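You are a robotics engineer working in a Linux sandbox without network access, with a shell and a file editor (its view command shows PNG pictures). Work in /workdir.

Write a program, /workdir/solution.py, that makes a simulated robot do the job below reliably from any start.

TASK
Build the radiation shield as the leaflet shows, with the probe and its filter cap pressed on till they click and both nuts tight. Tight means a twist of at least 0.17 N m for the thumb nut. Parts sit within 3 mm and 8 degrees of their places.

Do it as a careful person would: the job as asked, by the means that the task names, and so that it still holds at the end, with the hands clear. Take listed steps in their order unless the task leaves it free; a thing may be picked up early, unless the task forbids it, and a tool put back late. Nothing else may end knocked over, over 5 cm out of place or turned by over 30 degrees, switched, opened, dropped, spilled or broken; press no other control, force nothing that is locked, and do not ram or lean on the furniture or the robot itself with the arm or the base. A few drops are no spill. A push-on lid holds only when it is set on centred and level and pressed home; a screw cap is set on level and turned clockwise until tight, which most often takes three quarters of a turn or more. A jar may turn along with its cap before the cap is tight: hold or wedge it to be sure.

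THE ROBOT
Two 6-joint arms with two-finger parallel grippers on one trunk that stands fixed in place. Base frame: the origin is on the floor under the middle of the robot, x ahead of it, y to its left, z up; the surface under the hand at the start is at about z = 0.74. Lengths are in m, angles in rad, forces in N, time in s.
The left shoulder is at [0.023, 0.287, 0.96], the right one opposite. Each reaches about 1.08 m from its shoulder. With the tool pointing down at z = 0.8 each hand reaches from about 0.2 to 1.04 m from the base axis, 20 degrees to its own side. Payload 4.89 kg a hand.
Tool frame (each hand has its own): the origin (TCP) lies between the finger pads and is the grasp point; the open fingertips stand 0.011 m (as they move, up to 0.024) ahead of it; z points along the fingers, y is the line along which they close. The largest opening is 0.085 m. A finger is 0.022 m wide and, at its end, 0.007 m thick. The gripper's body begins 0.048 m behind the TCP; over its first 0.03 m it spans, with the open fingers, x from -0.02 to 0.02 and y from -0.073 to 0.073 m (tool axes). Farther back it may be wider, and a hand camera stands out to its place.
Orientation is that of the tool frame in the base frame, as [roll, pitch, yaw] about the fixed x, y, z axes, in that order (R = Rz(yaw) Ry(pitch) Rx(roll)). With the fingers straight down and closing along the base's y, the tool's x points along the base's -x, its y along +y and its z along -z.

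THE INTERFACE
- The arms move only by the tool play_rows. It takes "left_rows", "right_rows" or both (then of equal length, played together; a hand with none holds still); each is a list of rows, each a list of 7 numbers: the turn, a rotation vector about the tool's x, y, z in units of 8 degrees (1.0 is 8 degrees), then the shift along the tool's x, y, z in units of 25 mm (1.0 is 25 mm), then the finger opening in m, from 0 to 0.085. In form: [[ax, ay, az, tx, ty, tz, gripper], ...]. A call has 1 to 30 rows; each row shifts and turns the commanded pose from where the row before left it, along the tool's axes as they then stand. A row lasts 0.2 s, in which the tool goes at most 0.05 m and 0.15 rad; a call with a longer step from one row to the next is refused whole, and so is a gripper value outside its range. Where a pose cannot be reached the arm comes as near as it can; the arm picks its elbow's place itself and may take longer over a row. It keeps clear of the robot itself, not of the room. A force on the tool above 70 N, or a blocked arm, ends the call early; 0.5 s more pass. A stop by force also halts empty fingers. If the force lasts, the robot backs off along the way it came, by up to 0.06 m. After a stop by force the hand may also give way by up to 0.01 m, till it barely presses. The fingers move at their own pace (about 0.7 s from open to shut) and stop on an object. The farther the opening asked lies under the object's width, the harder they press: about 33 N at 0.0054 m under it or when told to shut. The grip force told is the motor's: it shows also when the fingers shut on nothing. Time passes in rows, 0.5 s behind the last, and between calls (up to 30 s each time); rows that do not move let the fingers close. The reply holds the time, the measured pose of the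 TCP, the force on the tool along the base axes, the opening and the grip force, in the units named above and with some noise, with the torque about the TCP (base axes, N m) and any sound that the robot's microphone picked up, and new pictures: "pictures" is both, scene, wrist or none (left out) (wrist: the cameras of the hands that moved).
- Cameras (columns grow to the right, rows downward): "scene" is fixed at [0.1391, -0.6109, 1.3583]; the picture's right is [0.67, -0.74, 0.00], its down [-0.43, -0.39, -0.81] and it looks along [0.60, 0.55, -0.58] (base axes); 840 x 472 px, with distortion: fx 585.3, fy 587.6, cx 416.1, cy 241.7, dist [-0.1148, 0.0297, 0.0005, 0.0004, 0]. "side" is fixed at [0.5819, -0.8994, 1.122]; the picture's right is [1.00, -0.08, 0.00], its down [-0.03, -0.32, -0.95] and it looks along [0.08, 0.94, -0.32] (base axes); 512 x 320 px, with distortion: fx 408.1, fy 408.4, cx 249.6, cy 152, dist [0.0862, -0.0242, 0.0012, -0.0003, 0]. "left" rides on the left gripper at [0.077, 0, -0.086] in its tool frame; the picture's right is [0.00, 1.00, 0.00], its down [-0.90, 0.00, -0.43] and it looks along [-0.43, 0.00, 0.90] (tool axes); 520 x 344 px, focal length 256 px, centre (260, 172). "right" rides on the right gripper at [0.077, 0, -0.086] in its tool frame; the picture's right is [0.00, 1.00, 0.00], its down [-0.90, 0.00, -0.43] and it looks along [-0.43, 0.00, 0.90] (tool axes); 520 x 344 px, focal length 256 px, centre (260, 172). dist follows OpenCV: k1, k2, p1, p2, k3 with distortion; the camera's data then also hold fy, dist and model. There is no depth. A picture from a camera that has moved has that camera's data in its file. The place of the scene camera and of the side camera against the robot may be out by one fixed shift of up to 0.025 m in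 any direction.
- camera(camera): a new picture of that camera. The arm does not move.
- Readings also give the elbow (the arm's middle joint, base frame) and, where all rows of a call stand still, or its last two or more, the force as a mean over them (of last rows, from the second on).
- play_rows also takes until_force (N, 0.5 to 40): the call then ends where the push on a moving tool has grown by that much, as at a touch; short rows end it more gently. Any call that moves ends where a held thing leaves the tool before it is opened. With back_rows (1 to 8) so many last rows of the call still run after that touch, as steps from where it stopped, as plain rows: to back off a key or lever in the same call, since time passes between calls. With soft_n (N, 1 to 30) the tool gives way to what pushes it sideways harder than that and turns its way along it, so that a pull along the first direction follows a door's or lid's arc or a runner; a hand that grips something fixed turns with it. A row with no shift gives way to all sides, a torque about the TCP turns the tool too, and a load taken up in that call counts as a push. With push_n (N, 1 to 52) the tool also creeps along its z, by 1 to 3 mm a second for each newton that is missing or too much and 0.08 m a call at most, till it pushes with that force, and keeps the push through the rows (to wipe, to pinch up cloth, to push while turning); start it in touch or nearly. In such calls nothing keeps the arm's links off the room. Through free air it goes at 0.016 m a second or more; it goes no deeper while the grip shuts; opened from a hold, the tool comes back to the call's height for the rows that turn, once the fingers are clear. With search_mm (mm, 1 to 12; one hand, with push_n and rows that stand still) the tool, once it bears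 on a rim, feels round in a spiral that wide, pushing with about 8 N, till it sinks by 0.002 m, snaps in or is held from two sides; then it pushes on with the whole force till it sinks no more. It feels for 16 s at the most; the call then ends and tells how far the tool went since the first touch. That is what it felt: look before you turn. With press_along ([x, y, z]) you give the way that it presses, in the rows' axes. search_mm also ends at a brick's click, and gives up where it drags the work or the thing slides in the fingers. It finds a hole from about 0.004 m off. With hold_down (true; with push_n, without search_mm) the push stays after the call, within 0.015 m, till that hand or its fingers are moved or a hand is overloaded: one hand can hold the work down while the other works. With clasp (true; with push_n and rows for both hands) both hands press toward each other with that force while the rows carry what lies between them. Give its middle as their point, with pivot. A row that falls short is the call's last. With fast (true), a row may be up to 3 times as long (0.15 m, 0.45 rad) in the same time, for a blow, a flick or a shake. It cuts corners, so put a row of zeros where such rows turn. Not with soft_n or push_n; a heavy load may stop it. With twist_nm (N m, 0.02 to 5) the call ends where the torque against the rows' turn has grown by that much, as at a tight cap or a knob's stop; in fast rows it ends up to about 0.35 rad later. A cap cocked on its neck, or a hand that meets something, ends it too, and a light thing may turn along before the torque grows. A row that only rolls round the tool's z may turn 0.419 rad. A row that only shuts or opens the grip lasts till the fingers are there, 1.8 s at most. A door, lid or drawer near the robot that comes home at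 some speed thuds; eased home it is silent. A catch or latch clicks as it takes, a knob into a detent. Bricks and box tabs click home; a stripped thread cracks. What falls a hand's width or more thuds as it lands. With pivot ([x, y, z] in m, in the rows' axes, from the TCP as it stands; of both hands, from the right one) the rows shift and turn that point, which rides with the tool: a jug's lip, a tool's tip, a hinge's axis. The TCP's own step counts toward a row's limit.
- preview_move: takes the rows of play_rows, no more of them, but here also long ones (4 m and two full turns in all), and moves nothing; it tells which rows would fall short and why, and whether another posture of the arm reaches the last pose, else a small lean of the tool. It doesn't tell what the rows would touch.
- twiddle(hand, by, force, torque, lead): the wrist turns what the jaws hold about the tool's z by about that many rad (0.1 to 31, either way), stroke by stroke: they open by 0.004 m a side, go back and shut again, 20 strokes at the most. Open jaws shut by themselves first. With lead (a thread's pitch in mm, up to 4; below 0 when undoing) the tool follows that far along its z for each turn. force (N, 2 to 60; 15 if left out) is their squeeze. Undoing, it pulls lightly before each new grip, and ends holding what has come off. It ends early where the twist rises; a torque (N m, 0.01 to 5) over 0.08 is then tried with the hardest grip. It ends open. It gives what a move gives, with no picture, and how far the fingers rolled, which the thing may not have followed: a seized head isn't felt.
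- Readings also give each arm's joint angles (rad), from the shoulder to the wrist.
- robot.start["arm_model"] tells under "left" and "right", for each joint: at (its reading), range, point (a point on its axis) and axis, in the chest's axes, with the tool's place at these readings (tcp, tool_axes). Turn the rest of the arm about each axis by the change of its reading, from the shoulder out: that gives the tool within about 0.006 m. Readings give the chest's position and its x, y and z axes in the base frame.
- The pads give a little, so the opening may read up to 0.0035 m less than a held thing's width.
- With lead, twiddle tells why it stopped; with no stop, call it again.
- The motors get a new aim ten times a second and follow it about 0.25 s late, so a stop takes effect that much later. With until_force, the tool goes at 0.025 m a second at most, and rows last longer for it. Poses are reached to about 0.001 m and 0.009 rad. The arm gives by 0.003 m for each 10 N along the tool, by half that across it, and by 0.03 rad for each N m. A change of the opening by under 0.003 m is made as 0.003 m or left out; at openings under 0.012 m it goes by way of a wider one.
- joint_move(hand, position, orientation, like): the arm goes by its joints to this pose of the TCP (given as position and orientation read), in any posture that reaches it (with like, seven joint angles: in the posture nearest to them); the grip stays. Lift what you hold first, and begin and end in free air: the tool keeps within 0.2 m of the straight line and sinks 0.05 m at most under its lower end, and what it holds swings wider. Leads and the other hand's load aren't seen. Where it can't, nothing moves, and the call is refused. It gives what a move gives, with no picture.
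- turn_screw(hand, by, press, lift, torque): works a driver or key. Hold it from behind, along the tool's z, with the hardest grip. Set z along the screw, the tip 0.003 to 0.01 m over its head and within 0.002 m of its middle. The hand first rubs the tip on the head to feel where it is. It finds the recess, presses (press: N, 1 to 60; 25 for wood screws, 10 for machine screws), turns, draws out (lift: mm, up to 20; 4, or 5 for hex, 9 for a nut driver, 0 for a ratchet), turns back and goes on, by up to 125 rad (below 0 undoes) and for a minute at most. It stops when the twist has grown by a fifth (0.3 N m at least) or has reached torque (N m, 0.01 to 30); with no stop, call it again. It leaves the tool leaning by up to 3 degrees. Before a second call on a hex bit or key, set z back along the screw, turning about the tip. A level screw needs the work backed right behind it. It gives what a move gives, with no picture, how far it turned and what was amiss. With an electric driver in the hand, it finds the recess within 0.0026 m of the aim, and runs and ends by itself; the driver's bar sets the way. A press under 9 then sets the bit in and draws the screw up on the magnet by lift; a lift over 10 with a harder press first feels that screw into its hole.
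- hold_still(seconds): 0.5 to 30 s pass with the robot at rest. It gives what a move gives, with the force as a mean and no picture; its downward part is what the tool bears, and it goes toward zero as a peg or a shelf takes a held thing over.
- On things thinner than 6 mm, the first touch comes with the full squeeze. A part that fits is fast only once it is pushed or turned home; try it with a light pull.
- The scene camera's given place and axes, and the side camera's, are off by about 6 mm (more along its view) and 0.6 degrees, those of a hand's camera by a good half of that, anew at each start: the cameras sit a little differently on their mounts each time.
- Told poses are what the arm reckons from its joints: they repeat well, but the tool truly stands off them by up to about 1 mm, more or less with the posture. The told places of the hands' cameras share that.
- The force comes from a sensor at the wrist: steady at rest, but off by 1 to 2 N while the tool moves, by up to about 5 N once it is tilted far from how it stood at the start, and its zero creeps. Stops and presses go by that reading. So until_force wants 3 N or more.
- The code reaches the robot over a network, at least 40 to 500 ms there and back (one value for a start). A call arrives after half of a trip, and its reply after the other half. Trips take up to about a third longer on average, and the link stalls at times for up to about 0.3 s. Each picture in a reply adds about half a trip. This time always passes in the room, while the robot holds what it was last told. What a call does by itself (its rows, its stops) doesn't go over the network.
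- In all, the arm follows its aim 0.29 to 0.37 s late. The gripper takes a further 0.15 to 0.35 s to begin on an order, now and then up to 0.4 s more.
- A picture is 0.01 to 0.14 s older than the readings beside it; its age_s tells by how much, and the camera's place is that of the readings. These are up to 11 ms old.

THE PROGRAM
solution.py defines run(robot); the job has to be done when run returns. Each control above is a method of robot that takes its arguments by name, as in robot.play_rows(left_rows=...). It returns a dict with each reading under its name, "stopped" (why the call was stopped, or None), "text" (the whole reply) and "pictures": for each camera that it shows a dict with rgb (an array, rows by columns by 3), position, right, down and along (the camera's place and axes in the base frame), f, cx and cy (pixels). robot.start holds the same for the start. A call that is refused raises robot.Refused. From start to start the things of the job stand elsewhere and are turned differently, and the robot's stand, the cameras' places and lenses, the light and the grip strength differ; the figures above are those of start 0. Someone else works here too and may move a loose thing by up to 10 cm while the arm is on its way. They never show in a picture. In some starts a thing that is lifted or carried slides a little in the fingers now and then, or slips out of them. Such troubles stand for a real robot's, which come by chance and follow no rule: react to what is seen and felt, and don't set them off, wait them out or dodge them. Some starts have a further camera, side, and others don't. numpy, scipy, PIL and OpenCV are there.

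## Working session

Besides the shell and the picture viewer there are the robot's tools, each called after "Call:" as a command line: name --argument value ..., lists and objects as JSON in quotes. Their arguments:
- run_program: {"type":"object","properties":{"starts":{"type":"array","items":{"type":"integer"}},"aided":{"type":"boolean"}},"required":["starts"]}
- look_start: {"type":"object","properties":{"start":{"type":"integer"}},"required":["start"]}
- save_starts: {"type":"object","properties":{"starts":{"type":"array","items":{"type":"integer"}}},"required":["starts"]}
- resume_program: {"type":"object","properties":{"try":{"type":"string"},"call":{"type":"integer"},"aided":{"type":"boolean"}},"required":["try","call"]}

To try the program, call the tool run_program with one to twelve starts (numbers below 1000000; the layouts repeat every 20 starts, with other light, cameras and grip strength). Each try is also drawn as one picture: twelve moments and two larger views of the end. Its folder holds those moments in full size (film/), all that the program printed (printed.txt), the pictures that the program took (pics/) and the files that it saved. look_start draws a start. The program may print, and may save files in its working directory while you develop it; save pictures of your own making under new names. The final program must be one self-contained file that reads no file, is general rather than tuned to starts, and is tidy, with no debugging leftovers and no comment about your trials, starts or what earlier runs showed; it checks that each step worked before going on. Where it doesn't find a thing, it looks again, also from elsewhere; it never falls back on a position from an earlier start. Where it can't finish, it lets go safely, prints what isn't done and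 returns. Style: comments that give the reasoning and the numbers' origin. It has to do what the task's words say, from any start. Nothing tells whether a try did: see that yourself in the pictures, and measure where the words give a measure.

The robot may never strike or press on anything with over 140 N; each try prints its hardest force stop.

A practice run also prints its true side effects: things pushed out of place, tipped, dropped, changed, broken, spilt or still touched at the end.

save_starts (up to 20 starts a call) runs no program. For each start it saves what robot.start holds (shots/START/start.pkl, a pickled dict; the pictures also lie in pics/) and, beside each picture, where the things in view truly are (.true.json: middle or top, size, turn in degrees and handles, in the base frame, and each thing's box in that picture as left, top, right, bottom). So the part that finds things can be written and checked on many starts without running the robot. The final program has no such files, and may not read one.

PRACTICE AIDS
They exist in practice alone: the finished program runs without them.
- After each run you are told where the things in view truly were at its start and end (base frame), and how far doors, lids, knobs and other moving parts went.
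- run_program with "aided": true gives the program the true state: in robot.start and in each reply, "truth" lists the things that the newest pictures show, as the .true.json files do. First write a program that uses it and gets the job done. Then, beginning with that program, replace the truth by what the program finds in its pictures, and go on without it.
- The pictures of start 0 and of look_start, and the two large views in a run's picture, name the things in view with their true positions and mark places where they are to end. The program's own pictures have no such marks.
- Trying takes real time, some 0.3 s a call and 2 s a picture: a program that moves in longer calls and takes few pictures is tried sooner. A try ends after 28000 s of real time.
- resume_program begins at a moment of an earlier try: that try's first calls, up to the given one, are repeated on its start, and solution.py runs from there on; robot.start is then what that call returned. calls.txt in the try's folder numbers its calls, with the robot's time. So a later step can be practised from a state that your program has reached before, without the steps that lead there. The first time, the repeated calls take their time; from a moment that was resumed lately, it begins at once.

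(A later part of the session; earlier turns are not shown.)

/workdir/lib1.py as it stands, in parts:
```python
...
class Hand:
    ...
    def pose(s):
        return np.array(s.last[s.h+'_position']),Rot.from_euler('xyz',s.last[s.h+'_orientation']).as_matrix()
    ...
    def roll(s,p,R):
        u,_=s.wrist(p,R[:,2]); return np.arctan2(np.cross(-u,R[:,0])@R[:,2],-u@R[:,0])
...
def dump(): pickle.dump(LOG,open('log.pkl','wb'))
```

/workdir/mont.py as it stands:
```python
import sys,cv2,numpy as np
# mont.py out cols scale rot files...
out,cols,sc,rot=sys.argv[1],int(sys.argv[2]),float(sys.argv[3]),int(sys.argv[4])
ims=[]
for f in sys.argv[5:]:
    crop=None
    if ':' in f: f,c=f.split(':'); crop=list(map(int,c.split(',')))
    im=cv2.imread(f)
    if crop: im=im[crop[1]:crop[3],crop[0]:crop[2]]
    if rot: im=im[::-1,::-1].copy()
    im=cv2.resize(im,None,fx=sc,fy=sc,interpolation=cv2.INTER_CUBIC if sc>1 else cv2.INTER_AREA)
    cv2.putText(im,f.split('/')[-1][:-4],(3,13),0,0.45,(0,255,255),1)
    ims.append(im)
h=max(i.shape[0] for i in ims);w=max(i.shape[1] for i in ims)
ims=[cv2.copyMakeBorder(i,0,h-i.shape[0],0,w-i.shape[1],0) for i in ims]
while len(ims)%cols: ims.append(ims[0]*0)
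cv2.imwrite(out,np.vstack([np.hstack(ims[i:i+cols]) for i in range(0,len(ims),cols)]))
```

View /workdir/v/a.png

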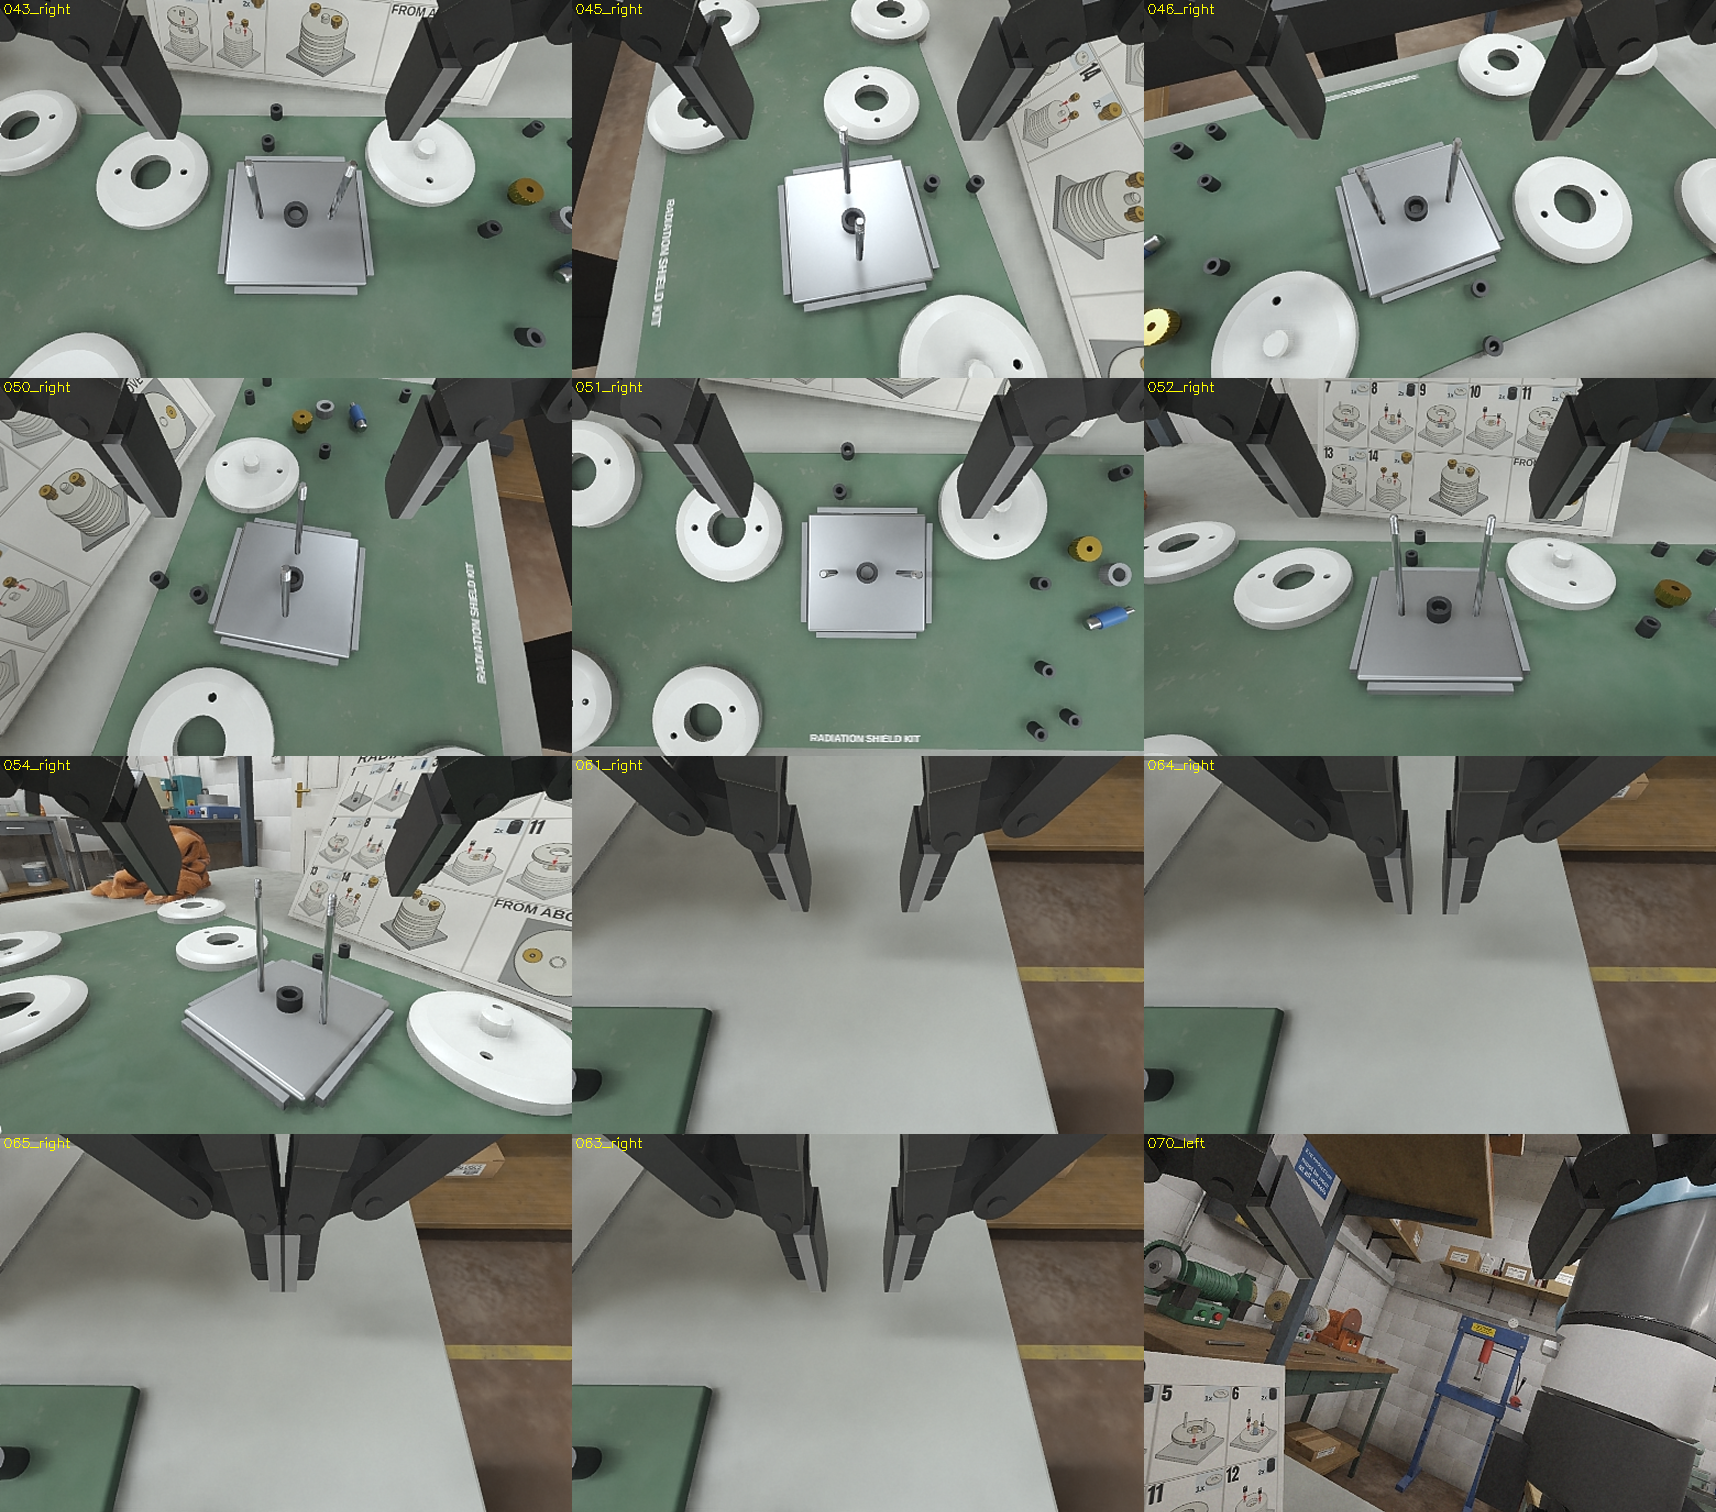

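View /workdir/v/b.png

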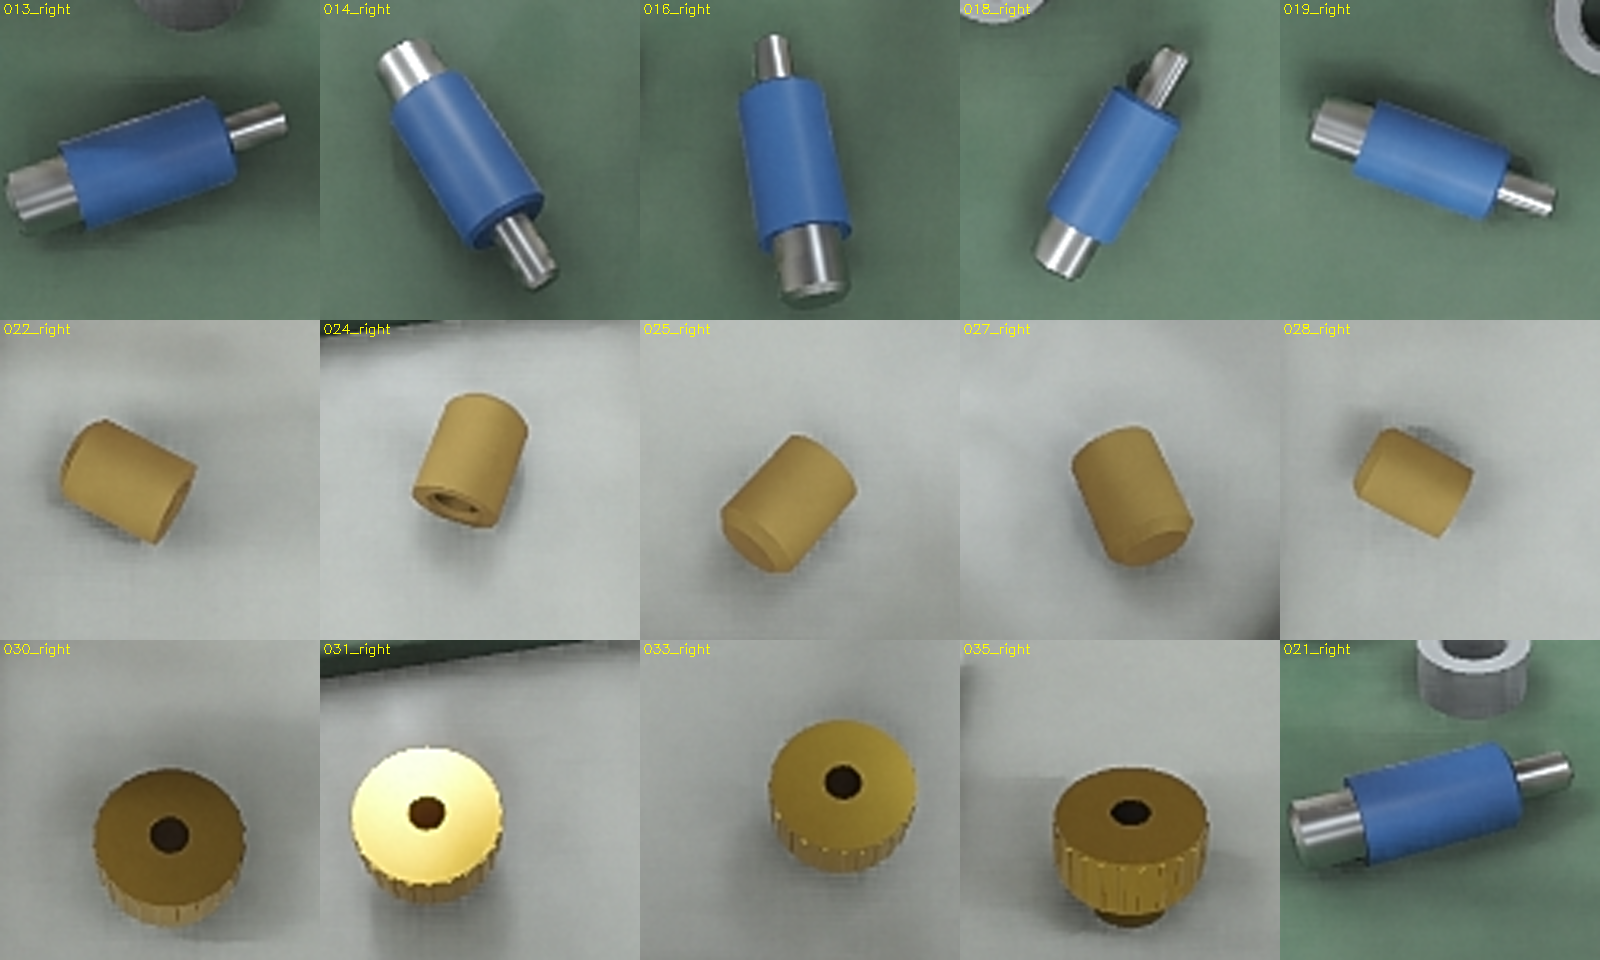

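```bash
cd /workdir; cat > ba.py <<'E'
import pickle,numpy as np,cv2,itertools,sys
from scipy.spatial.transform import Rotation as Rot
from scipy.optimize import least_squares
from scipy.sparse import coo_matrix
from scipy.sparse.csgraph import connected_components
np.set_printoptions(precision=2,suppress=True,linewidth=160)
rot=lambda v:Rot.from_rotvec(v).as_matrix()
a=np.arcsin(0.4302); C0=np.array([[0,1,0],[-np.cos(a),0,-np.sin(a)],[-np.sin(a),0,np.cos(a)]]).T; P0=np.array([.077,0,-.086])
def load(run,hand):
    V=[]
    for h,tag,d in pickle.load(open(run+'/log.pkl','rb')):
        if h!=hand or not d['pictures']: continue
        p=d['pictures'][h]; C=Rot.from_matrix(np.c_[p['right'],p['down'],p['along']]).as_matrix(); R=C@C0.T
        V.append(dict(tag=tag,rgb=p['rgb'],R=R,p=np.array(d[h+'_position']),pc=p['position']-R@P0,f=p['f'],w=d[h+'_width'],q=d[h+'_joint angles']))
    return V
def tracks(V):
    sift=cv2.SIFT_create(contrastThreshold=0.02); K=[];Dd=[]
    for v in V:
        g=cv2.cvtColor(v['rgb'],cv2.COLOR_RGB2GRAY); k,d=sift.detectAndCompute(g,None)
        uv=np.array([x.pt for x in k])-0.25; K.append(np.c_[(uv-[259.5,171.5])/v['f'],np.ones(len(uv))]); Dd.append(d)
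    off=np.cumsum([0]+[len(k) for k in K]); E=[]
    for i,j in itertools.combinations(range(len(V)),2):
        m=np.array([(a.queryIdx,a.trainIdx) for a,b in cv2.BFMatcher().knnMatch(Dd[i],Dd[j],2) if a.distance<0.75*b.distance]).reshape(-1,2)
        if not len(m): continue
        oi,oj=[V[k]['p']+V[k]['R']@P0 for k in(i,j)]; di=K[i][m[:,0]]@(V[i]['R']@C0).T; dj=K[j][m[:,1]]@(V[j]['R']@C0).T
        n=np.cross(di,dj); nn=(n*n).sum(1); ti=(np.cross(oj-oi,dj)*n).sum(1)/nn; gap=np.abs(n@(oj-oi))/np.sqrt(nn); X=oi+di*ti[:,None]
        ok=(gap<0.012)&(ti>0.1)&(ti<0.6)&(X[:,2]>0.70)&(np.linalg.norm(K[i][m[:,0]]-K[j][m[:,1]],axis=1)>0.02)
        E+=list(m[ok]+[off[i],off[j]])
    E=np.array(E); n,lab=connected_components(coo_matrix((np.ones(len(E)),E.T),shape=(off[-1],)*2),directed=False)
    vi=np.repeat(np.arange(len(V)),np.diff(off)); keep=np.bincount(lab)[lab]>=3
    return vi[keep],np.unique(lab[keep],return_inverse=True)[1],np.vstack(K)[keep]
def solve(V,vi,ti,k,key='p',extra=False,perview=False):
    R=np.array([v['R'] for v in V]); P=np.array([v[key] for v in V]); x=np.zeros(10+3*len(V)*perview)
    def res(x):
        dp=x[10:].reshape(-1,3)*1e-3 if perview else 0
        o=(P+dp+R@(P0+x[:3]*1e-3))[vi]; C=(R@rot(x[3:6]*np.pi/180)@C0)[vi]
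        kk=k.copy()
        if extra: kk[:,:2]=(k[:,:2]+x[8:10]/256)*(1+x[6]*.01+x[7]*.01*(k[:,:2]**2).sum(1))[:,None]
        d=np.einsum('nij,nj->ni',C,kk); d/=np.linalg.norm(d,axis=1)[:,None]
        M=np.eye(3)-d[:,:,None]*d[:,None,:]; A=np.zeros((ti.max()+1,3,3)); b=np.zeros((ti.max()+1,3))
        np.add.at(A,ti,M); np.add.at(b,ti,np.einsum('nij,nj->ni',M,o)); X=np.linalg.solve(A+1e-9*np.eye(3),b[...,None])[...,0]
        c=np.einsum('nji,nj->ni',C,X[ti]-o); return np.r_[((c[:,:2]/c[:,2:]-kk[:,:2])*256).ravel(),x[10:]*0.3]
    for thr in (3,1.2,0.8,0.8):
        s=least_squares(res,x,loss='cauchy',f_scale=thr/2,max_nfev=25); x=s.x
        e=np.linalg.norm(res(x)[:2*len(vi)].reshape(-1,2),axis=1); mx=np.zeros(ti.max()+1); np.maximum.at(mx,ti,e); keep=mx[ti]<thr
        vi,k=vi[keep],k[keep]; ti=np.unique(ti[keep],return_inverse=True)[1]
    print(key,len(vi),'rms %.3f'%np.sqrt((e[keep]**2).mean()),x[:10])
    if perview:
        for i,v in enumerate(V): print(v['tag'],(vi==i).sum(),x[10:].reshape(-1,3)[i],(v['pc']-v['p'])*1e3)
    return x
if __name__=='__main__':
    V=[v for v in load('runs/004_start9','right') if v['tag']!='fingers']
    T=tracks(V)
    solve(V,*T); solve(V,*T,key='pc'); solve(V,*T,extra=True); solve(V,*T,perview=True)
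    for tag in ('base','probe'):
        W=[v for v in V if v['tag']==tag]; solve(W,*tracks(W))
    W=[v for v in load('runs/004_start9','left') if v['tag']=='plate']; solve(W,*tracks(W))
E
time python3 ba.py
```

```text
p 96 rms 0.317 [-2.56 -1.25  4.46  0.16 -0.   -0.29  0.    0.    0.    0.  ]
pc 96 rms 0.319 [-2.48 -1.13  5.01  0.16  0.   -0.3   0.    0.    0.    0.  ]
p 99 rms 0.329 [-2.46 -0.99  3.87  0.19  0.01 -0.28 -0.08 -0.43 -0.08 -0.22]
p 131 rms 0.278 [     -2.78      -1.49       4.97       0.09       0.01      -0.21 -633900.97   54626.77  287323.22  221926.95]
probe 2 [-0.45 -0.19  0.67] [ 0.8   0.28 -0.18]
probe 1 [-0.05 -0.72 -0.85] [ 0.61  0.78 -0.2 ]
probe 0 [-0.  0. -0.] [ 0.34  0.55 -0.08]
probe 5 [ 0.38 -1.05 -0.28] [ 0.88  0.06 -0.22]
probe 2 [-0.66 -0.42  0.78] [ 0.51  0.86 -0.26]
probe 3 [-0.3   0.63  0.39] [0.58 0.56 0.07]
cap 2 [-0.09 -0.25  0.55] [ 0.69  0.39 -0.35]
cap 5 [0.32 1.32 0.07] [ 0.47  0.83 -0.5 ]
cap 1 [ 0.48 -0.58 -0.05] [ 0.57  0.29 -0.17]
cap 1 [0.01 0.12 0.04] [0.5  0.23 0.04]
cap 4 [-0.27  0.32  0.08] [ 0.83  0.51 -0.4 ]
nut 0 [ 0. -0.  0.] [ 0.53  0.18 -0.28]
nut 1 [7.36 0.07 0.22] [ 0.56  0.67 -0.34]
nut 0 [-0. -0. -0.] [ 0.54  0.26 -0.02]
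nut 1 [ 0.31 -0.19  0.33] [ 0.95  0.56 -0.01]
roof 5 [-0.33  0.13  0.1 ] [ 0.59  0.59 -0.33]
roof 6 [-0.32  0.77 -0.72] [ 0.38  0.69 -0.3 ]
roof 9 [ 0.58  0.33 -0.44] [ 0.68  0.62 -0.07]
base 14 [-0.24  0.18 -0.1 ] [ 0.49  0.38 -0.1 ]
base 21 [ 0.19  0.03 -0.14] [ 0.9   0.76 -0.4 ]
base 7 [0.55 0.18 0.65] [ 0.22  0.72 -0.21]
base 15 [-0.01 -0.28 -0.59] [ 0.39  0.14 -0.26]
base 7 [ 0.08  0.75 -0.59] [ 0.6   0.83 -0.27]
base 12 [-0.13 -0.18 -0.1 ] [0.63 0.45 0.2 ]
base 7 [-0.24 -0.62 -0.1 ] [ 0.46  0.34 -0.37]
p 71 rms 0.315 [ 0.25 -1.17 -1.71  0.19  0.02 -0.37  0.    0.    0.    0.  ]
p 6 rms 0.000 [-21.1   -3.67  28.56   0.37   2.59  -2.65   0.     0.     0.     0.  ]
p 13 rms 0.273 [-20.7   -2.    28.6    4.04   1.86  -9.62   0.     0.     0.     0.  ]
real	0m3.650s
user	0m4.511s
sys	0m0.474s
```

```bash
cd /workdir; P=runs/004_start9/pics; python3 mont.py v/a.png 2 3.4 1 $P/054_right.png:145,25,385,245 $P/007_left.png:140,60,380,280 $P/041_right.png:140,60,380,280 $P/052_right.png:140,40,380,260
```

```text
(no output)
```

View /workdir/v/a.png

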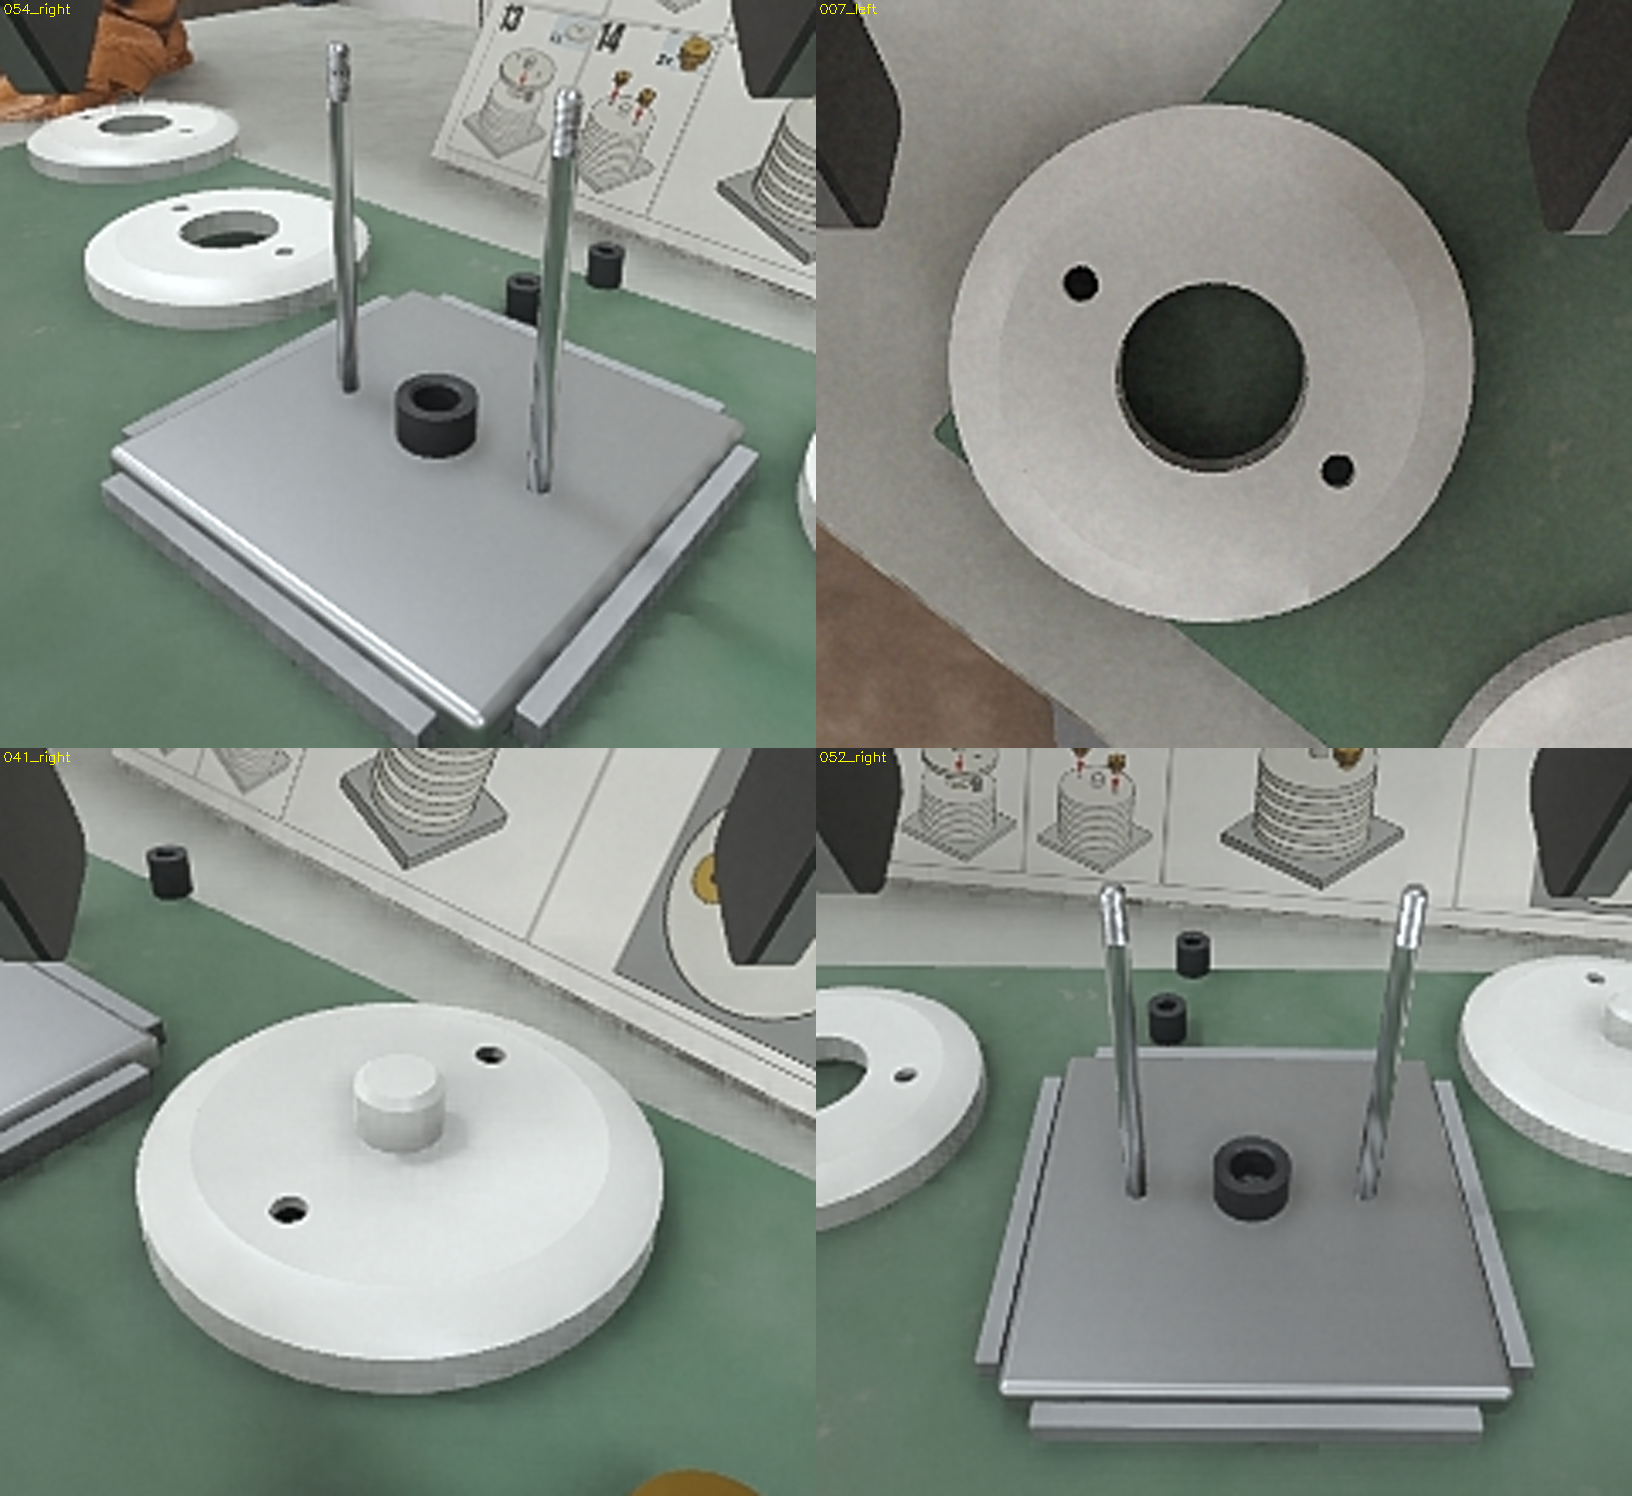

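```bash
cd /workdir; cat > src/10_basics.py <<'E'
import itertools

import cv2
import numpy as np
from scipy.spatial.transform import Rotation

MM = 0.001
DEG = np.pi / 180
AHEAD, LEFT, UP = np.eye(3)


# ---------------------------------------------------------------------------------------------
# Geometry
# ---------------------------------------------------------------------------------------------

def norm(v):
    return np.linalg.norm(v, axis=-1)


def unit(v):
    v = np.asarray(v, float)
    return v / np.maximum(norm(v), 1e-12)[..., None]


def turn(vector):
    return cv2.Rodrigues(np.asarray(vector, float))[0]


def turn_vector(matrix):
    return Rotation.from_matrix(matrix).as_rotvec()


def heading(angle):
    return np.array([np.cos(angle), np.sin(angle), 0.0])


def bearing(v):
    return np.arctan2(v[1], v[0])


def wrap(angle, period=2 * np.pi):
    return (angle + period / 2) % period - period / 2


def angle_between(a, b):
    return np.arccos(np.clip(unit(a) @ unit(b), -1, 1))


def swing(a, b):
    """The shortest turn that takes direction a to direction b."""
    axis = np.cross(a, b)
    if norm(axis) < 1e-9:
        axis = np.cross(a, AHEAD if abs(a[0]) < 0.9 else LEFT)
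    return turn(unit(axis) * angle_between(a, b))


class Pose:
    """A place p and axes R. Poses chain with @, and pose(points) carries points outward."""

    def __init__(self, p=(0, 0, 0), R=np.eye(3)):
        self.p, self.R = np.array(p, float), np.array(R, float)

    def __call__(self, points):
        return np.asarray(points) @ self.R.T + self.p

    def __matmul__(self, other):
        return Pose(self(other.p), self.R @ other.R)

    @property
    def z(self):
        return self.R[:, 2]

    def inverse(self):
        return Pose(-self.p @ self.R, self.R.T)

    def local(self, points):
        return (np.asarray(points) - self.p) @ self.R

    def shifted(self, by):
        return Pose(self.p + by, self.R)

    def turned(self, matrix, about):
        return Pose(about + matrix @ (self.p - about), matrix @ self.R)
E
cat > src/20_shapes.py <<'E'
# ---------------------------------------------------------------------------------------------
# The kit's shapes
# ---------------------------------------------------------------------------------------------

class Lathe:
    """A turned solid. Its outline is (radius, height) in mm, from the foot outward and upward.

    Its contour always shows in a picture; creases names the corners that also show by shading.
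    """

    def __init__(self, outline, creases=(), at=(0, 0)):
        self.corners = np.array(outline, float) * MM
        self.next = np.roll(self.corners, -1, axis=0)
        self.normals = unit((self.next - self.corners) @ [[0, -1], [1, 0]])
        self.creases = creases
        self.at = np.array([*at, 0.0]) * MM

    def edges(self, eye, spacing):
        """Points, tangents and outward normals of the edges that face the eye."""
        eye = eye - self.at
        out, toward = np.hypot(eye[0], eye[1]), bearing(eye)
        for i, (r, h) in enumerate(self.corners):
            before, after = self.normals[i - 1], self.normals[i]
            if r > 0:
                radial, tangent = circle(r / spacing)
                sight = np.c_[radial @ eye - r, np.full(len(radial), eye[2] - h)]
                one, other = sight @ before > 0, sight @ after > 0
                convex = before[0] * after[1] > before[1] * after[0]
                shows = ((one != other) & convex) | (one & other & (i in self.creases))
                mean = unit(before + after)
                yield ((self.at + r * radial + h * UP)[shows], tangent[shows],
                       (mean[0] * radial + mean[1] * UP)[shows])
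            grazing = after[0] * r - after[1] * (eye[2] - h)
            length = norm(self.next[i] - (r, h))
            if after[0] > 0 and abs(grazing) < after[0] * out and length > spacing:
                count = int(length / spacing)
                share = (np.arange(count)[:, None] + 0.5) / count
                for side in (-1, 1):
                    radial = heading(toward + side * np.arccos(grazing / (after[0] * out)))
                    a, b = (self.at + c[0] * radial + c[1] * UP for c in ((r, h), self.next[i]))
                    yield (a + share * (b - a), np.tile(unit(b - a), (count, 1)),
                           np.tile(after[0] * radial + after[1] * UP, (count, 1)))

    def hides(self, points, eye):
        """Whether the way from each point to the eye crosses one of the solid's faces."""
        start, way = points - self.at, eye - points
        hidden = np.zeros(len(points), bool)
        with np.errstate(all="ignore"):
            for (r0, h0), (r1, h1) in zip(self.corners, self.next):
                if h0 == h1:
                    t = (h0 - start[:, 2]) / way[:, 2]
                    r = norm(start[:, :2] + t[:, None] * way[:, :2])
                    hidden |= (t > 0) & (t < 1) & ((r - r0) * (r - r1) < 0)
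                elif r0 + r1 > 0:
                    slope = (r1 - r0) / (h1 - h0)
                    r, dr = r0 + slope * (start[:, 2] - h0), slope * way[:, 2]
                    a = (way[:, :2] ** 2).sum(1) - dr ** 2
                    b = (start[:, :2] * way[:, :2]).sum(1) - r * dr
                    root = np.sqrt(b ** 2 - a * ((start[:, :2] ** 2).sum(1) - r ** 2))
                    for t in ((-b - root) / a, (-b + root) / a):
                        h = start[:, 2] + t * way[:, 2]
                        hidden |= (t > 0) & (t < 1) & ((h - h0) * (h - h1) < 0)
        return hidden


def circle(steps_in_radius):
    """Outward and tangent directions round a level circle."""
    a = np.linspace(0, 2 * np.pi, int(np.clip(2 * np.pi * steps_in_radius, 12, 120)), False)
    return np.c_[np.cos(a), np.sin(a), 0 * a], np.c_[-np.sin(a), np.cos(a), 0 * a]


class Shape:
    """Turned solids, with the rims (x, y, height, radius) of drilled holes and straight edges."""

    def __init__(self, name, lathes, rims=(), lines=()):
        self.name, self.lathes = name, lathes
        self.rims, self.lines = np.array(rims) * MM, np.array(lines) * MM
        self.radius = max(norm(s.at) + s.corners[:, 0].max() for s in lathes)
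        self.height = max(s.corners[:, 1].max() for s in lathes)

    def edges(self, eye, spacing):
        """Points and tangents of the edges that can be seen from the eye."""
        found = [edge for s in self.lathes for edge in s.edges(eye, spacing)]
        for *centre, r in self.rims:
            radial, tangent = circle(r / spacing)
            found.append((centre + r * radial, tangent, 0 * radial + UP))
        for a, b in self.lines:
            points = np.linspace(a, b, int(norm(b - a) / spacing / 3) + 2)
            found.append((points, 0 * points + unit(b - a), 0 * points + UP))
        points, tangents, normals = map(np.vstack, zip(*found))
        shows = ~self.hides(points + 0.2 * MM * normals, eye)
        return points[shows], tangents[shows]

    def hides(self, points, eye):
        return np.any([s.hides(points, eye) for s in self.lathes], axis=0)
E
cat > geo.py <<'E'
# offline: measure the kit by fitting parametric shapes and the camera mount to many views
exec(open('src/10_basics.py').read()); exec(open('src/20_shapes.py').read())
from ba import load,C0,P0
import pickle,sys
np.set_printoptions(precision=2,suppress=True,linewidth=170)
G=dict(sr=6.5,sb=3.5,sh=14.,pr=54.5,pk=8.,pt=44.,ph=14.,pb=19.,pc=6.,hy=32.,hr=3.3,kr=8.,kh=27.,
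       br=8.,b0=11.,b1=40.,ur=6.,tr=3.5,th=51.,cr=7.5,ch=20.,cb=4.6,nr=12.,nh=20.,nc=9.,ncr=6.,nb=3.,gr=12.,gb=7.5,gh=12.,
       kor=10.,koh=11.,kob=7.,rr=2.5,rh=108.,ry=32.,bw=60.)
def shapes(g):
    g=type('G',(),g)
    rims=[(0,s*g.hy,g.ph,g.hr) for s in(-1,1)]
    return dict(
     spacer=Shape('s',[Lathe([(g.sb,0),(g.sr,0),(g.sr,g.sh),(g.sb,g.sh)],(0,1,2,3))]),
     plate=Shape('p',[Lathe([(g.pb,g.pc),(g.pb+2,g.pc),(g.pb+2,11.5),(g.pt,11.5),(g.pr-2,7),(g.pr-2,0),(g.pr,0),(g.pr,g.pk),(g.pt,g.ph),(g.pb,g.ph)],(7,9))],rims),
     roof=Shape('r',[Lathe([(0,11.5),(g.pt,11.5),(g.pr-2,7),(g.pr-2,0),(g.pr,0),(g.pr,g.pk),(g.pt,g.ph),(g.kr,g.ph),(g.kr,g.kh-1.5),(g.kr-1.5,g.kh),(0,g.kh)],(5,))],rims),
     probe=Shape('b',[Lathe([(0,0),(g.ur-1,0),(g.ur,1),(g.ur,g.b0),(g.br,g.b0),(g.br,g.b1-1),(g.br-1,g.b1),(g.tr,g.b1),(g.tr,g.th-.8),(g.tr-.8,g.th),(0,g.th)],(3,4))]),
     cap=Shape('c',[Lathe([(0,12),(3.6,12),(3.6,1),(g.cb,0),(g.cr,0),(g.cr,g.ch-2),(g.cr-2,g.ch),(0,g.ch)],(3,))]),
     nut=Shape('n',[Lathe([(g.nb,0),(g.ncr,0),(g.ncr,g.nc),(g.nr,g.nc),(g.nr,g.nh),(g.nb,g.nh)],(4,5))]),
     ring=Shape('g',[Lathe([(g.gb-1,0),(g.gr,0),(g.gr,g.gh),(g.gb,g.gh),(g.gb-1,g.gh-1)],(2,3))]),
     base=Shape('B',[Lathe([(g.kob-1,0),(g.kor,0),(g.kor,g.koh),(g.kob,g.koh),(g.kob-1,g.koh-1)],(2,3))]+[Lathe([(0,0),(g.rr,0),(g.rr,g.rh-1.5),(g.rr-1.2,g.rh),(0,g.rh)],at=(0,s*g.ry)) for s in(-1,1)]))
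def cam(v,m): return Pose(v['p']+v.get('dp',0),v['R'])@Pose(P0+m[:3],turn(m[3:])@C0)
def proj(c,v,X):
    q=c.local(X); return q[:,:2]/q[:,2:]*v['f']+[259.5,171.5]
def search(v,uv,n,reach):
    s=np.arange(-reach-1,reach+1.01,0.5); P=(uv[:,None]+s[None,:,None]*n[:,None]).astype(np.float32)
    I=cv2.remap(v['img'],P[...,0],P[...,1],cv2.INTER_CUBIC); g=norm(I[:,2:]-I[:,:-2]); s=s[2:-2]
    a,b,c=g[:,:-2],g[:,1:-1],g[:,2:]; sc=np.where((b>=a)&(b>c),np.sqrt(b)*np.exp(-0.5*(s/reach)**2),0); k=sc.argmax(1); i=np.arange(len(k))
    a,b,c=a[i,k],b[i,k],c[i,k]; return s[k]+0.25*(a-c)/np.minimum(a-2*b+c,-1e-6),np.where(sc[i,k]>0,np.clip((b-3)/12,0,1),0)
def run(V,parts,m,free,reaches,perview=0,fixm=False):
    for v in V: v['img']=cv2.GaussianBlur(v['rgb'].astype(np.float32),(0,0),0.7); v.setdefault('dp',np.zeros(3))
    for reach in reaches:
        S=shapes(G); S2=[shapes({**G,k:G[k]+0.02}) for k in free]; N=6+6*len(parts)+len(free)+3*len(V); H=np.zeros((N,N)); b=np.zeros(N); E=[]
        for vi,v in enumerate(V):
            c=cam(v,m); v['ov']=[]
            for pi,(name,P) in enumerate(parts):
                q=c.local(P.p)
                if q[2]<0.05 or norm(q)>0.33 or abs(q[0]/q[2])>1 or abs(q[1]/q[2])>.66: continue
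                eye=P.local(c.p); sp=1.5*q[2]/256; X,T=S[name].edges(eye,sp); W=P(X); uv=proj(c,v,W); t=unit(proj(c,v,P(X+1e-4*T))-uv); n=t@[[0,1],[-1,0]]
                ok=(uv>5).all(1)&(uv<[514,338]).all(1)&((uv[:,1]<205)|(abs(uv[:,0]-260)<80))
                if ok.sum()<10: continue
                X,W,uv,n=X[ok],W[ok],uv[ok],n[ok]; e,w=search(v,uv,n,reach); w=w/(1+(e/(reach/3))**2); J=np.zeros((len(e),N)); v['ov'].append(uv)
                d=lambda u:((u-uv)*n).sum(1)
                for k in range(6):
                    x=np.zeros(6); x[k]=1e-5; J[:,k]=d(proj(cam(v,m+x),v,W))/1e-5
                    J[:,6+6*pi+k]=d(proj(c,v,P.turned(turn(x[3:]),P.p).shifted(x[:3])(X)))/1e-5
                J[:,N-3*len(V)+3*vi:][:,:3]=-J[:,6+6*pi:9+6*pi]
                for k,s2 in enumerate(S2):
                    if all((a.corners==bb.corners).all() and (a.at==bb.at).all() for a,bb in zip(s2[name].lathes,S[name].lathes)) and (s2[name].rims==S[name].rims).all(): continue
                    X2,_=s2[name].edges(eye,sp); dd=norm(X[:,None]-X2[None]); j=dd.argmin(1); good=dd.min(1)<5e-5; w=w*good
                    J[:,6+6*len(parts)+k]=d(proj(c,v,P(X2[j])))/2e-5*good
                H+=J.T@(J*w[:,None]); b+=J.T@(w*e); E+=list(e[w>0.1])
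        pr=np.r_[[1e4]*3,[1e3]*3,np.tile([1e3]*3+[10]*3,len(parts)),[1e6]*len(free),[(1e7 if perview else 1e14)]*3*len(V)]
        if fixm: pr[:6]=1e14
        b[N-3*len(V):]-=pr[N-3*len(V):]*np.concatenate([v['dp'] for v in V])
        for pi,(name,P) in enumerate(parts):
            if name in('spacer','nut','ring') or (reach>2 and name in('plate','roof','base')): pr[9+6*pi:11+6*pi]=1e12
        x=np.linalg.solve(H+np.diag(pr),b); m=m+x[:6]
        for pi,p in enumerate(parts): y=x[6+6*pi:12+6*pi]; p[1]=p[1].turned(turn(y[3:]),p[1].p).shifted(y[:3])
        for k,f in enumerate(free): G[f]+=x[6+6*len(parts)+k]*1e3
        for vi,v in enumerate(V): v['dp']=v['dp']+x[N-3*len(V)+3*vi:][:3]
        print(reach,len(E),'med %.3f'%np.median(np.abs(E)),m[:3]*1e3,m[3:]/DEG)
    return m
def overlay(v,sc=3):
    im=cv2.resize(v['rgb'][...,::-1],None,fx=sc,fy=sc,interpolation=cv2.INTER_CUBIC)
    for uv in v['ov']:
        for u in ((uv+.5)*sc-.5).round().astype(int): im[u[1],u[0]]=(0,0,255)
    return im[::-1,::-1]
def up(x,y,z,yaw=0): return Pose([x,y,z],turn([0,0,yaw*DEG]))
def lying(c,yaw,h): a=heading(yaw*DEG); return Pose(np.array(c)-a*h/2,swing(UP,a))
if __name__=='__main__':
    V=[v for v in load('runs/004_start9','right') if v['tag']!='fingers']
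    m=np.r_[np.array([-2.56,-1.25,4.46])*MM,np.array([.16,0,-.29])*DEG]
    def onz(i,u,vv,z):
        c=cam(V[i],m); d=c.R@np.array([(519-u-259.5)/256.5,(343-vv-171.5)/256.5,1]); return c.p+d*(z-c.p[2])/d[2]
    def tri(*obs):
        from tri import tri as T
        return T([(cam(V[i],m).p,unit(onz(i,u,vv,0.7)-cam(V[i],m).p)) for i,u,vv in obs])
    cr=lambda x,y:(210+x%320/3.2,122+y%320/3.2)
    a,b=onz(0,*cr(5,198),.758),onz(0,*cr(285,118),.758); print('probe',a,b); probe=Pose(a,swing(UP,unit(b-a)))
    a,b=onz(6,*cr(178,505),.7475),onz(6,*cr(78,450),.7475); print('cap',a,b); cap=Pose(a,swing(UP,unit(b-a)))
    nut=tri((11,*cr(169,835)),(12,*cr(427,813)),(13,*cr(843,782)),(14,*cr(1130,812))); print('nut',nut*1e3)
    A=lambda x,y:(24,135+x/3.4,99+y/3.4); B=lambda x,y:(23,140+(x-816)/3.4,84+(y-748)/3.4)
    for n,p,q in (('sock',(436,396),(1252,1163)),('rodL',(338,42),(1112,886)),('rodR',(569,90),(1414,886)),('footL',(349,387),(1137,1191)),('footR',(539,486),(1367,1192)),('cornerFL',(114,455),(1001,1388)),('cornerFR',(482,722),(1511,1390))): print(n,tri(A(*p),B(*q))*1e3)
    s=tri(A(436,396),B(1252,1163)); ring=onz(22,(1119-572)/1.1,(574-378)/1.1,.762); print(ring)
    import json
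    parts=[[{'rod spacer':'spacer','louvre plate':'plate','shield roof':'roof'}[t['name']],up(*t['centre'][:2],.75,t['yaw']+90)] for t in json.load(open('shots/9/pics/000_scene.true.json'))['things'] if t['name']!='air probe' and t['centre'][1]<0.2]
    parts+=[['probe',probe],['cap',cap],['nut',up(*nut[:2],.74)],['ring',up(*ring[:2],.75)],['base',up(*s[:2],.76)]]
    m=run(V,parts,m,[],[5,4,3])
    m=run(V,parts,m,[k for k in G if k not in('bw','pt')],[3,2,1.5,1.5,1.2],perview=1)
    for n,P in parts: print(n,P.p*1e3,P.z,bearing(P.R[:,0])/DEG)
    print({k:round(float(x),2) for k,x in G.items()})
    for v in V: print(v['tag'],v['dp']*1e3,v['q'])
    pickle.dump((m,G),open('geo9.pkl','wb'))
    cv2.imwrite('v/a.png',np.vstack([overlay(V[24])[250:],overlay(V[5])[:800]]))
E
time python3 geo.py
```

```text
probe [ 0.4  -0.24  0.76] [ 0.41 -0.29  0.76]
cap [ 0.34 -0.41  0.75] [ 0.35 -0.4   0.75]
nut [ 496.78 -412.77  759.28]
sock [449.35 -10.58 771.78]
rodL [449.16  22.32 859.58]
rodR [449.81 -43.04 859.38]
footL [449.35  22.27 759.92]
footR [448.82 -44.09 760.63]
cornerFL [389.89  50.27 756.56]
cornerFR [389.37 -71.04 759.07]
[ 0.45 -0.27  0.76]
5 15660 med 0.951 [-2.8  -1.29  4.49] [ 0.15  0.05 -0.3 ]
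4 15666 med 0.720 [-2.9  -1.26  4.53] [ 0.15  0.06 -0.3 ]
3 15554 med 0.612 [-2.93 -1.23  4.55] [ 0.16  0.05 -0.3 ]
3 14556 med 0.589 [-3.06 -1.38  4.32] [ 0.12  0.14 -0.33]
2 14046 med 0.256 [-2.98 -1.4   4.32] [ 0.12  0.11 -0.33]
1.5 14800 med 0.184 [-2.95 -1.4   4.32] [ 0.12  0.1  -0.33]
1.5 14860 med 0.166 [-2.9  -1.38  4.35] [ 0.12  0.08 -0.33]
1.2 14076 med 0.168 [-2.87 -1.38  4.37] [ 0.12  0.07 -0.32]
spacer [577.7   10.87 749.93] [ 0. -0.  1.] 101.99108788742828
spacer [534.78  18.89 749.86] [ 0. -0.  1.] 82.0251705536029
spacer [ 340.8  -322.87  750.14] [-0. -0.  1.] 155.60803309862612
spacer [ 285.33 -190.16  750.39] [ 0. -0.  1.] 97.99251511018254
plate [294.8  157.74 748.85] [ 0. -0.  1.] -155.42717716102905
spacer [ 556.63 -277.    750.14] [-0.  0.  1.] -128.06988965252924
spacer [ 292.87 -361.77  750.19] [-0.  0.  1.] 146.78149960792433
spacer [ 439.69 -193.02  750.06] [ 0. -0.  1.] -49.21572608213394
spacer [ 349.78 -198.    749.87] [ 0. -0.  1.] 174.74626755749188
plate [494.76 134.81 749.15] [-0.  0.  1.] -0.08789218813362946
spacer [ 298.93 -225.01  750.08] [0. 0. 1.] 40.857826915950746
spacer [ 541.63 -321.91  750.21] [ 0. -0.  1.] -63.049972434481745
roof [ 520.63 -143.08  749.37] [-0.  0.  1.] -89.16962724778968
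probe [ 396.15 -240.99  757.86] [ 0.35 -0.94  0.01] 20.443683485311407
cap [ 340.81 -413.93  747.47] [0.47 0.88 0.04] -26.933536068428246
nut [ 496.68 -412.78  740.07] [-0. -0.  1.] -0.4951321778023858
ring [ 449.72 -271.95  750.21] [-0.  0.  1.] 0.12710177836616066
base [449.79 -10.05 759.87] [-0. -0.  1.] -0.015570994728530525
{'sr': 6.96, 'sb': 3.7, 'sh': 13.76, 'pr': 55.59, 'pk': 9.62, 'pt': 44.0, 'ph': 14.58, 'pb': 19.68, 'pc': 4.55, 'hy': 32.99, 'hr': 3.32, 'kr': 7.9, 'kh': 28.26, 'br': 8.02, 'b0': 10.45, 'b1': 38.18, 'ur': 5.88, 'tr': 2.99, 'th': 49.82, 'cr': 7.95, 'ch': 19.94, 'cb': 5.2, 'nr': 12.6, 'nh': 19.93, 'nc': 9.17, 'ncr': 7.25, 'nb': 3.19, 'gr': 12.03, 'gb': 7.74, 'gh': 11.88, 'kor': 10.91, 'koh': 11.71, 'kob': 7.27, 'rr': 2.81, 'rh': 108.6, 'ry': 32.8, 'bw': 60.0}
probe [ 0.15 -0.14 -0.  ] [0.058, 0.134, 0.0, 2.445, 2.576, 1.569, 0.059]
probe [ 0.01  0.02 -0.01] [0.098, 0.127, 0.0, 2.452, 2.58, 1.574, -1.297]
probe [-0.04  0.09 -0.13] [0.026, 0.101, 0.0, 2.485, 2.59, 1.567, 1.419]
probe [ 0.27 -0.07  0.11] [-0.199, 0.314, 0.0, 2.138, 1.901, 1.29, 0.421]
probe [-0.16  0.11  0.02] [0.269, 0.442, 0.0, 1.93, 1.801, 1.812, -0.361]
probe [-0.08  0.14  0.06] [0.084, 0.161, 0.0, 2.704, 3.208, 1.597, 0.077]
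cap [ 0.02 -0.04  0.05] [-0.435, -0.049, 0.0, 2.698, 2.653, 1.569, -0.436]
cap [0.06 0.13 0.23] [-0.412, -0.079, 0.0, 2.721, 2.642, 1.567, -1.806]
cap [0.04 0.06 0.06] [-0.496, -0.08, 0.0, 2.724, 2.649, 1.569, 0.901]
cap [ 0.06 -0.13  0.14] [-0.501, -0.117, 0.0, 2.751, 2.635, 1.569, 1.944]
cap [-0.09  0.14  0.06] [-0.269, 0.298, 0.0, 2.189, 1.895, 1.724, -0.222]
nut [-0.07 -0.06 -0.06] [-0.276, 0.272, 0.0, 2.265, 2.539, 1.571, -0.276]
nut [-0.15 -0.16 -0.02] [-0.255, 0.257, 0.0, 2.29, 2.545, 1.569, -1.649]
nut [-0.11 -0.06  0.09] [-0.307, 0.255, 0.0, 2.293, 2.55, 1.573, 1.091]
nut [ 0.24 -0.12  0.09] [-0.382, 0.297, 0.0, 2.616, 3.325, 1.412, -0.353]
roof [-0.1  -0.05 -0.11] [0.293, 0.318, 0.0, 2.016, 2.337, 1.571, 0.288]
roof [-0.11 -0.09  0.08] [0.283, 0.321, 0.0, 2.012, 2.335, 1.571, -1.114]
roof [ 0.12 -0.1  -0.2 ] [0.138, 0.244, 0.0, 2.428, 3.051, 1.34, -0.518]
base [-0.1   0.04 -0.13] [0.604, 0.257, 0.0, 1.843, 2.098, 1.571, 0.602]
base [ 0.17  0.09 -0.06] [0.552, 0.25, 0.0, 1.852, 2.098, 1.569, -0.845]
base [-0.09  0.11  0.07] [0.55, 0.307, 0.0, 1.773, 2.08, 1.569, -2.243]
base [-0.22 -0.11 -0.09] [0.616, 0.316, 0.0, 1.761, 2.075, 1.571, 2.009]
base [-0.01  0.37 -0.01] [0.473, 0.487, 0.0, 1.419, 1.513, 1.377, 0.433]
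base [0.1  0.01 0.07] [0.801, 0.199, 0.0, 2.159, 2.669, 1.881, 0.75]
base [ 0.09 -0.17 -0.33] [0.49, 0.199, 0.0, 2.578, 3.464, 1.438, -0.166]
real	0m8.813s
user	0m16.774s
sys	0m0.349s
```

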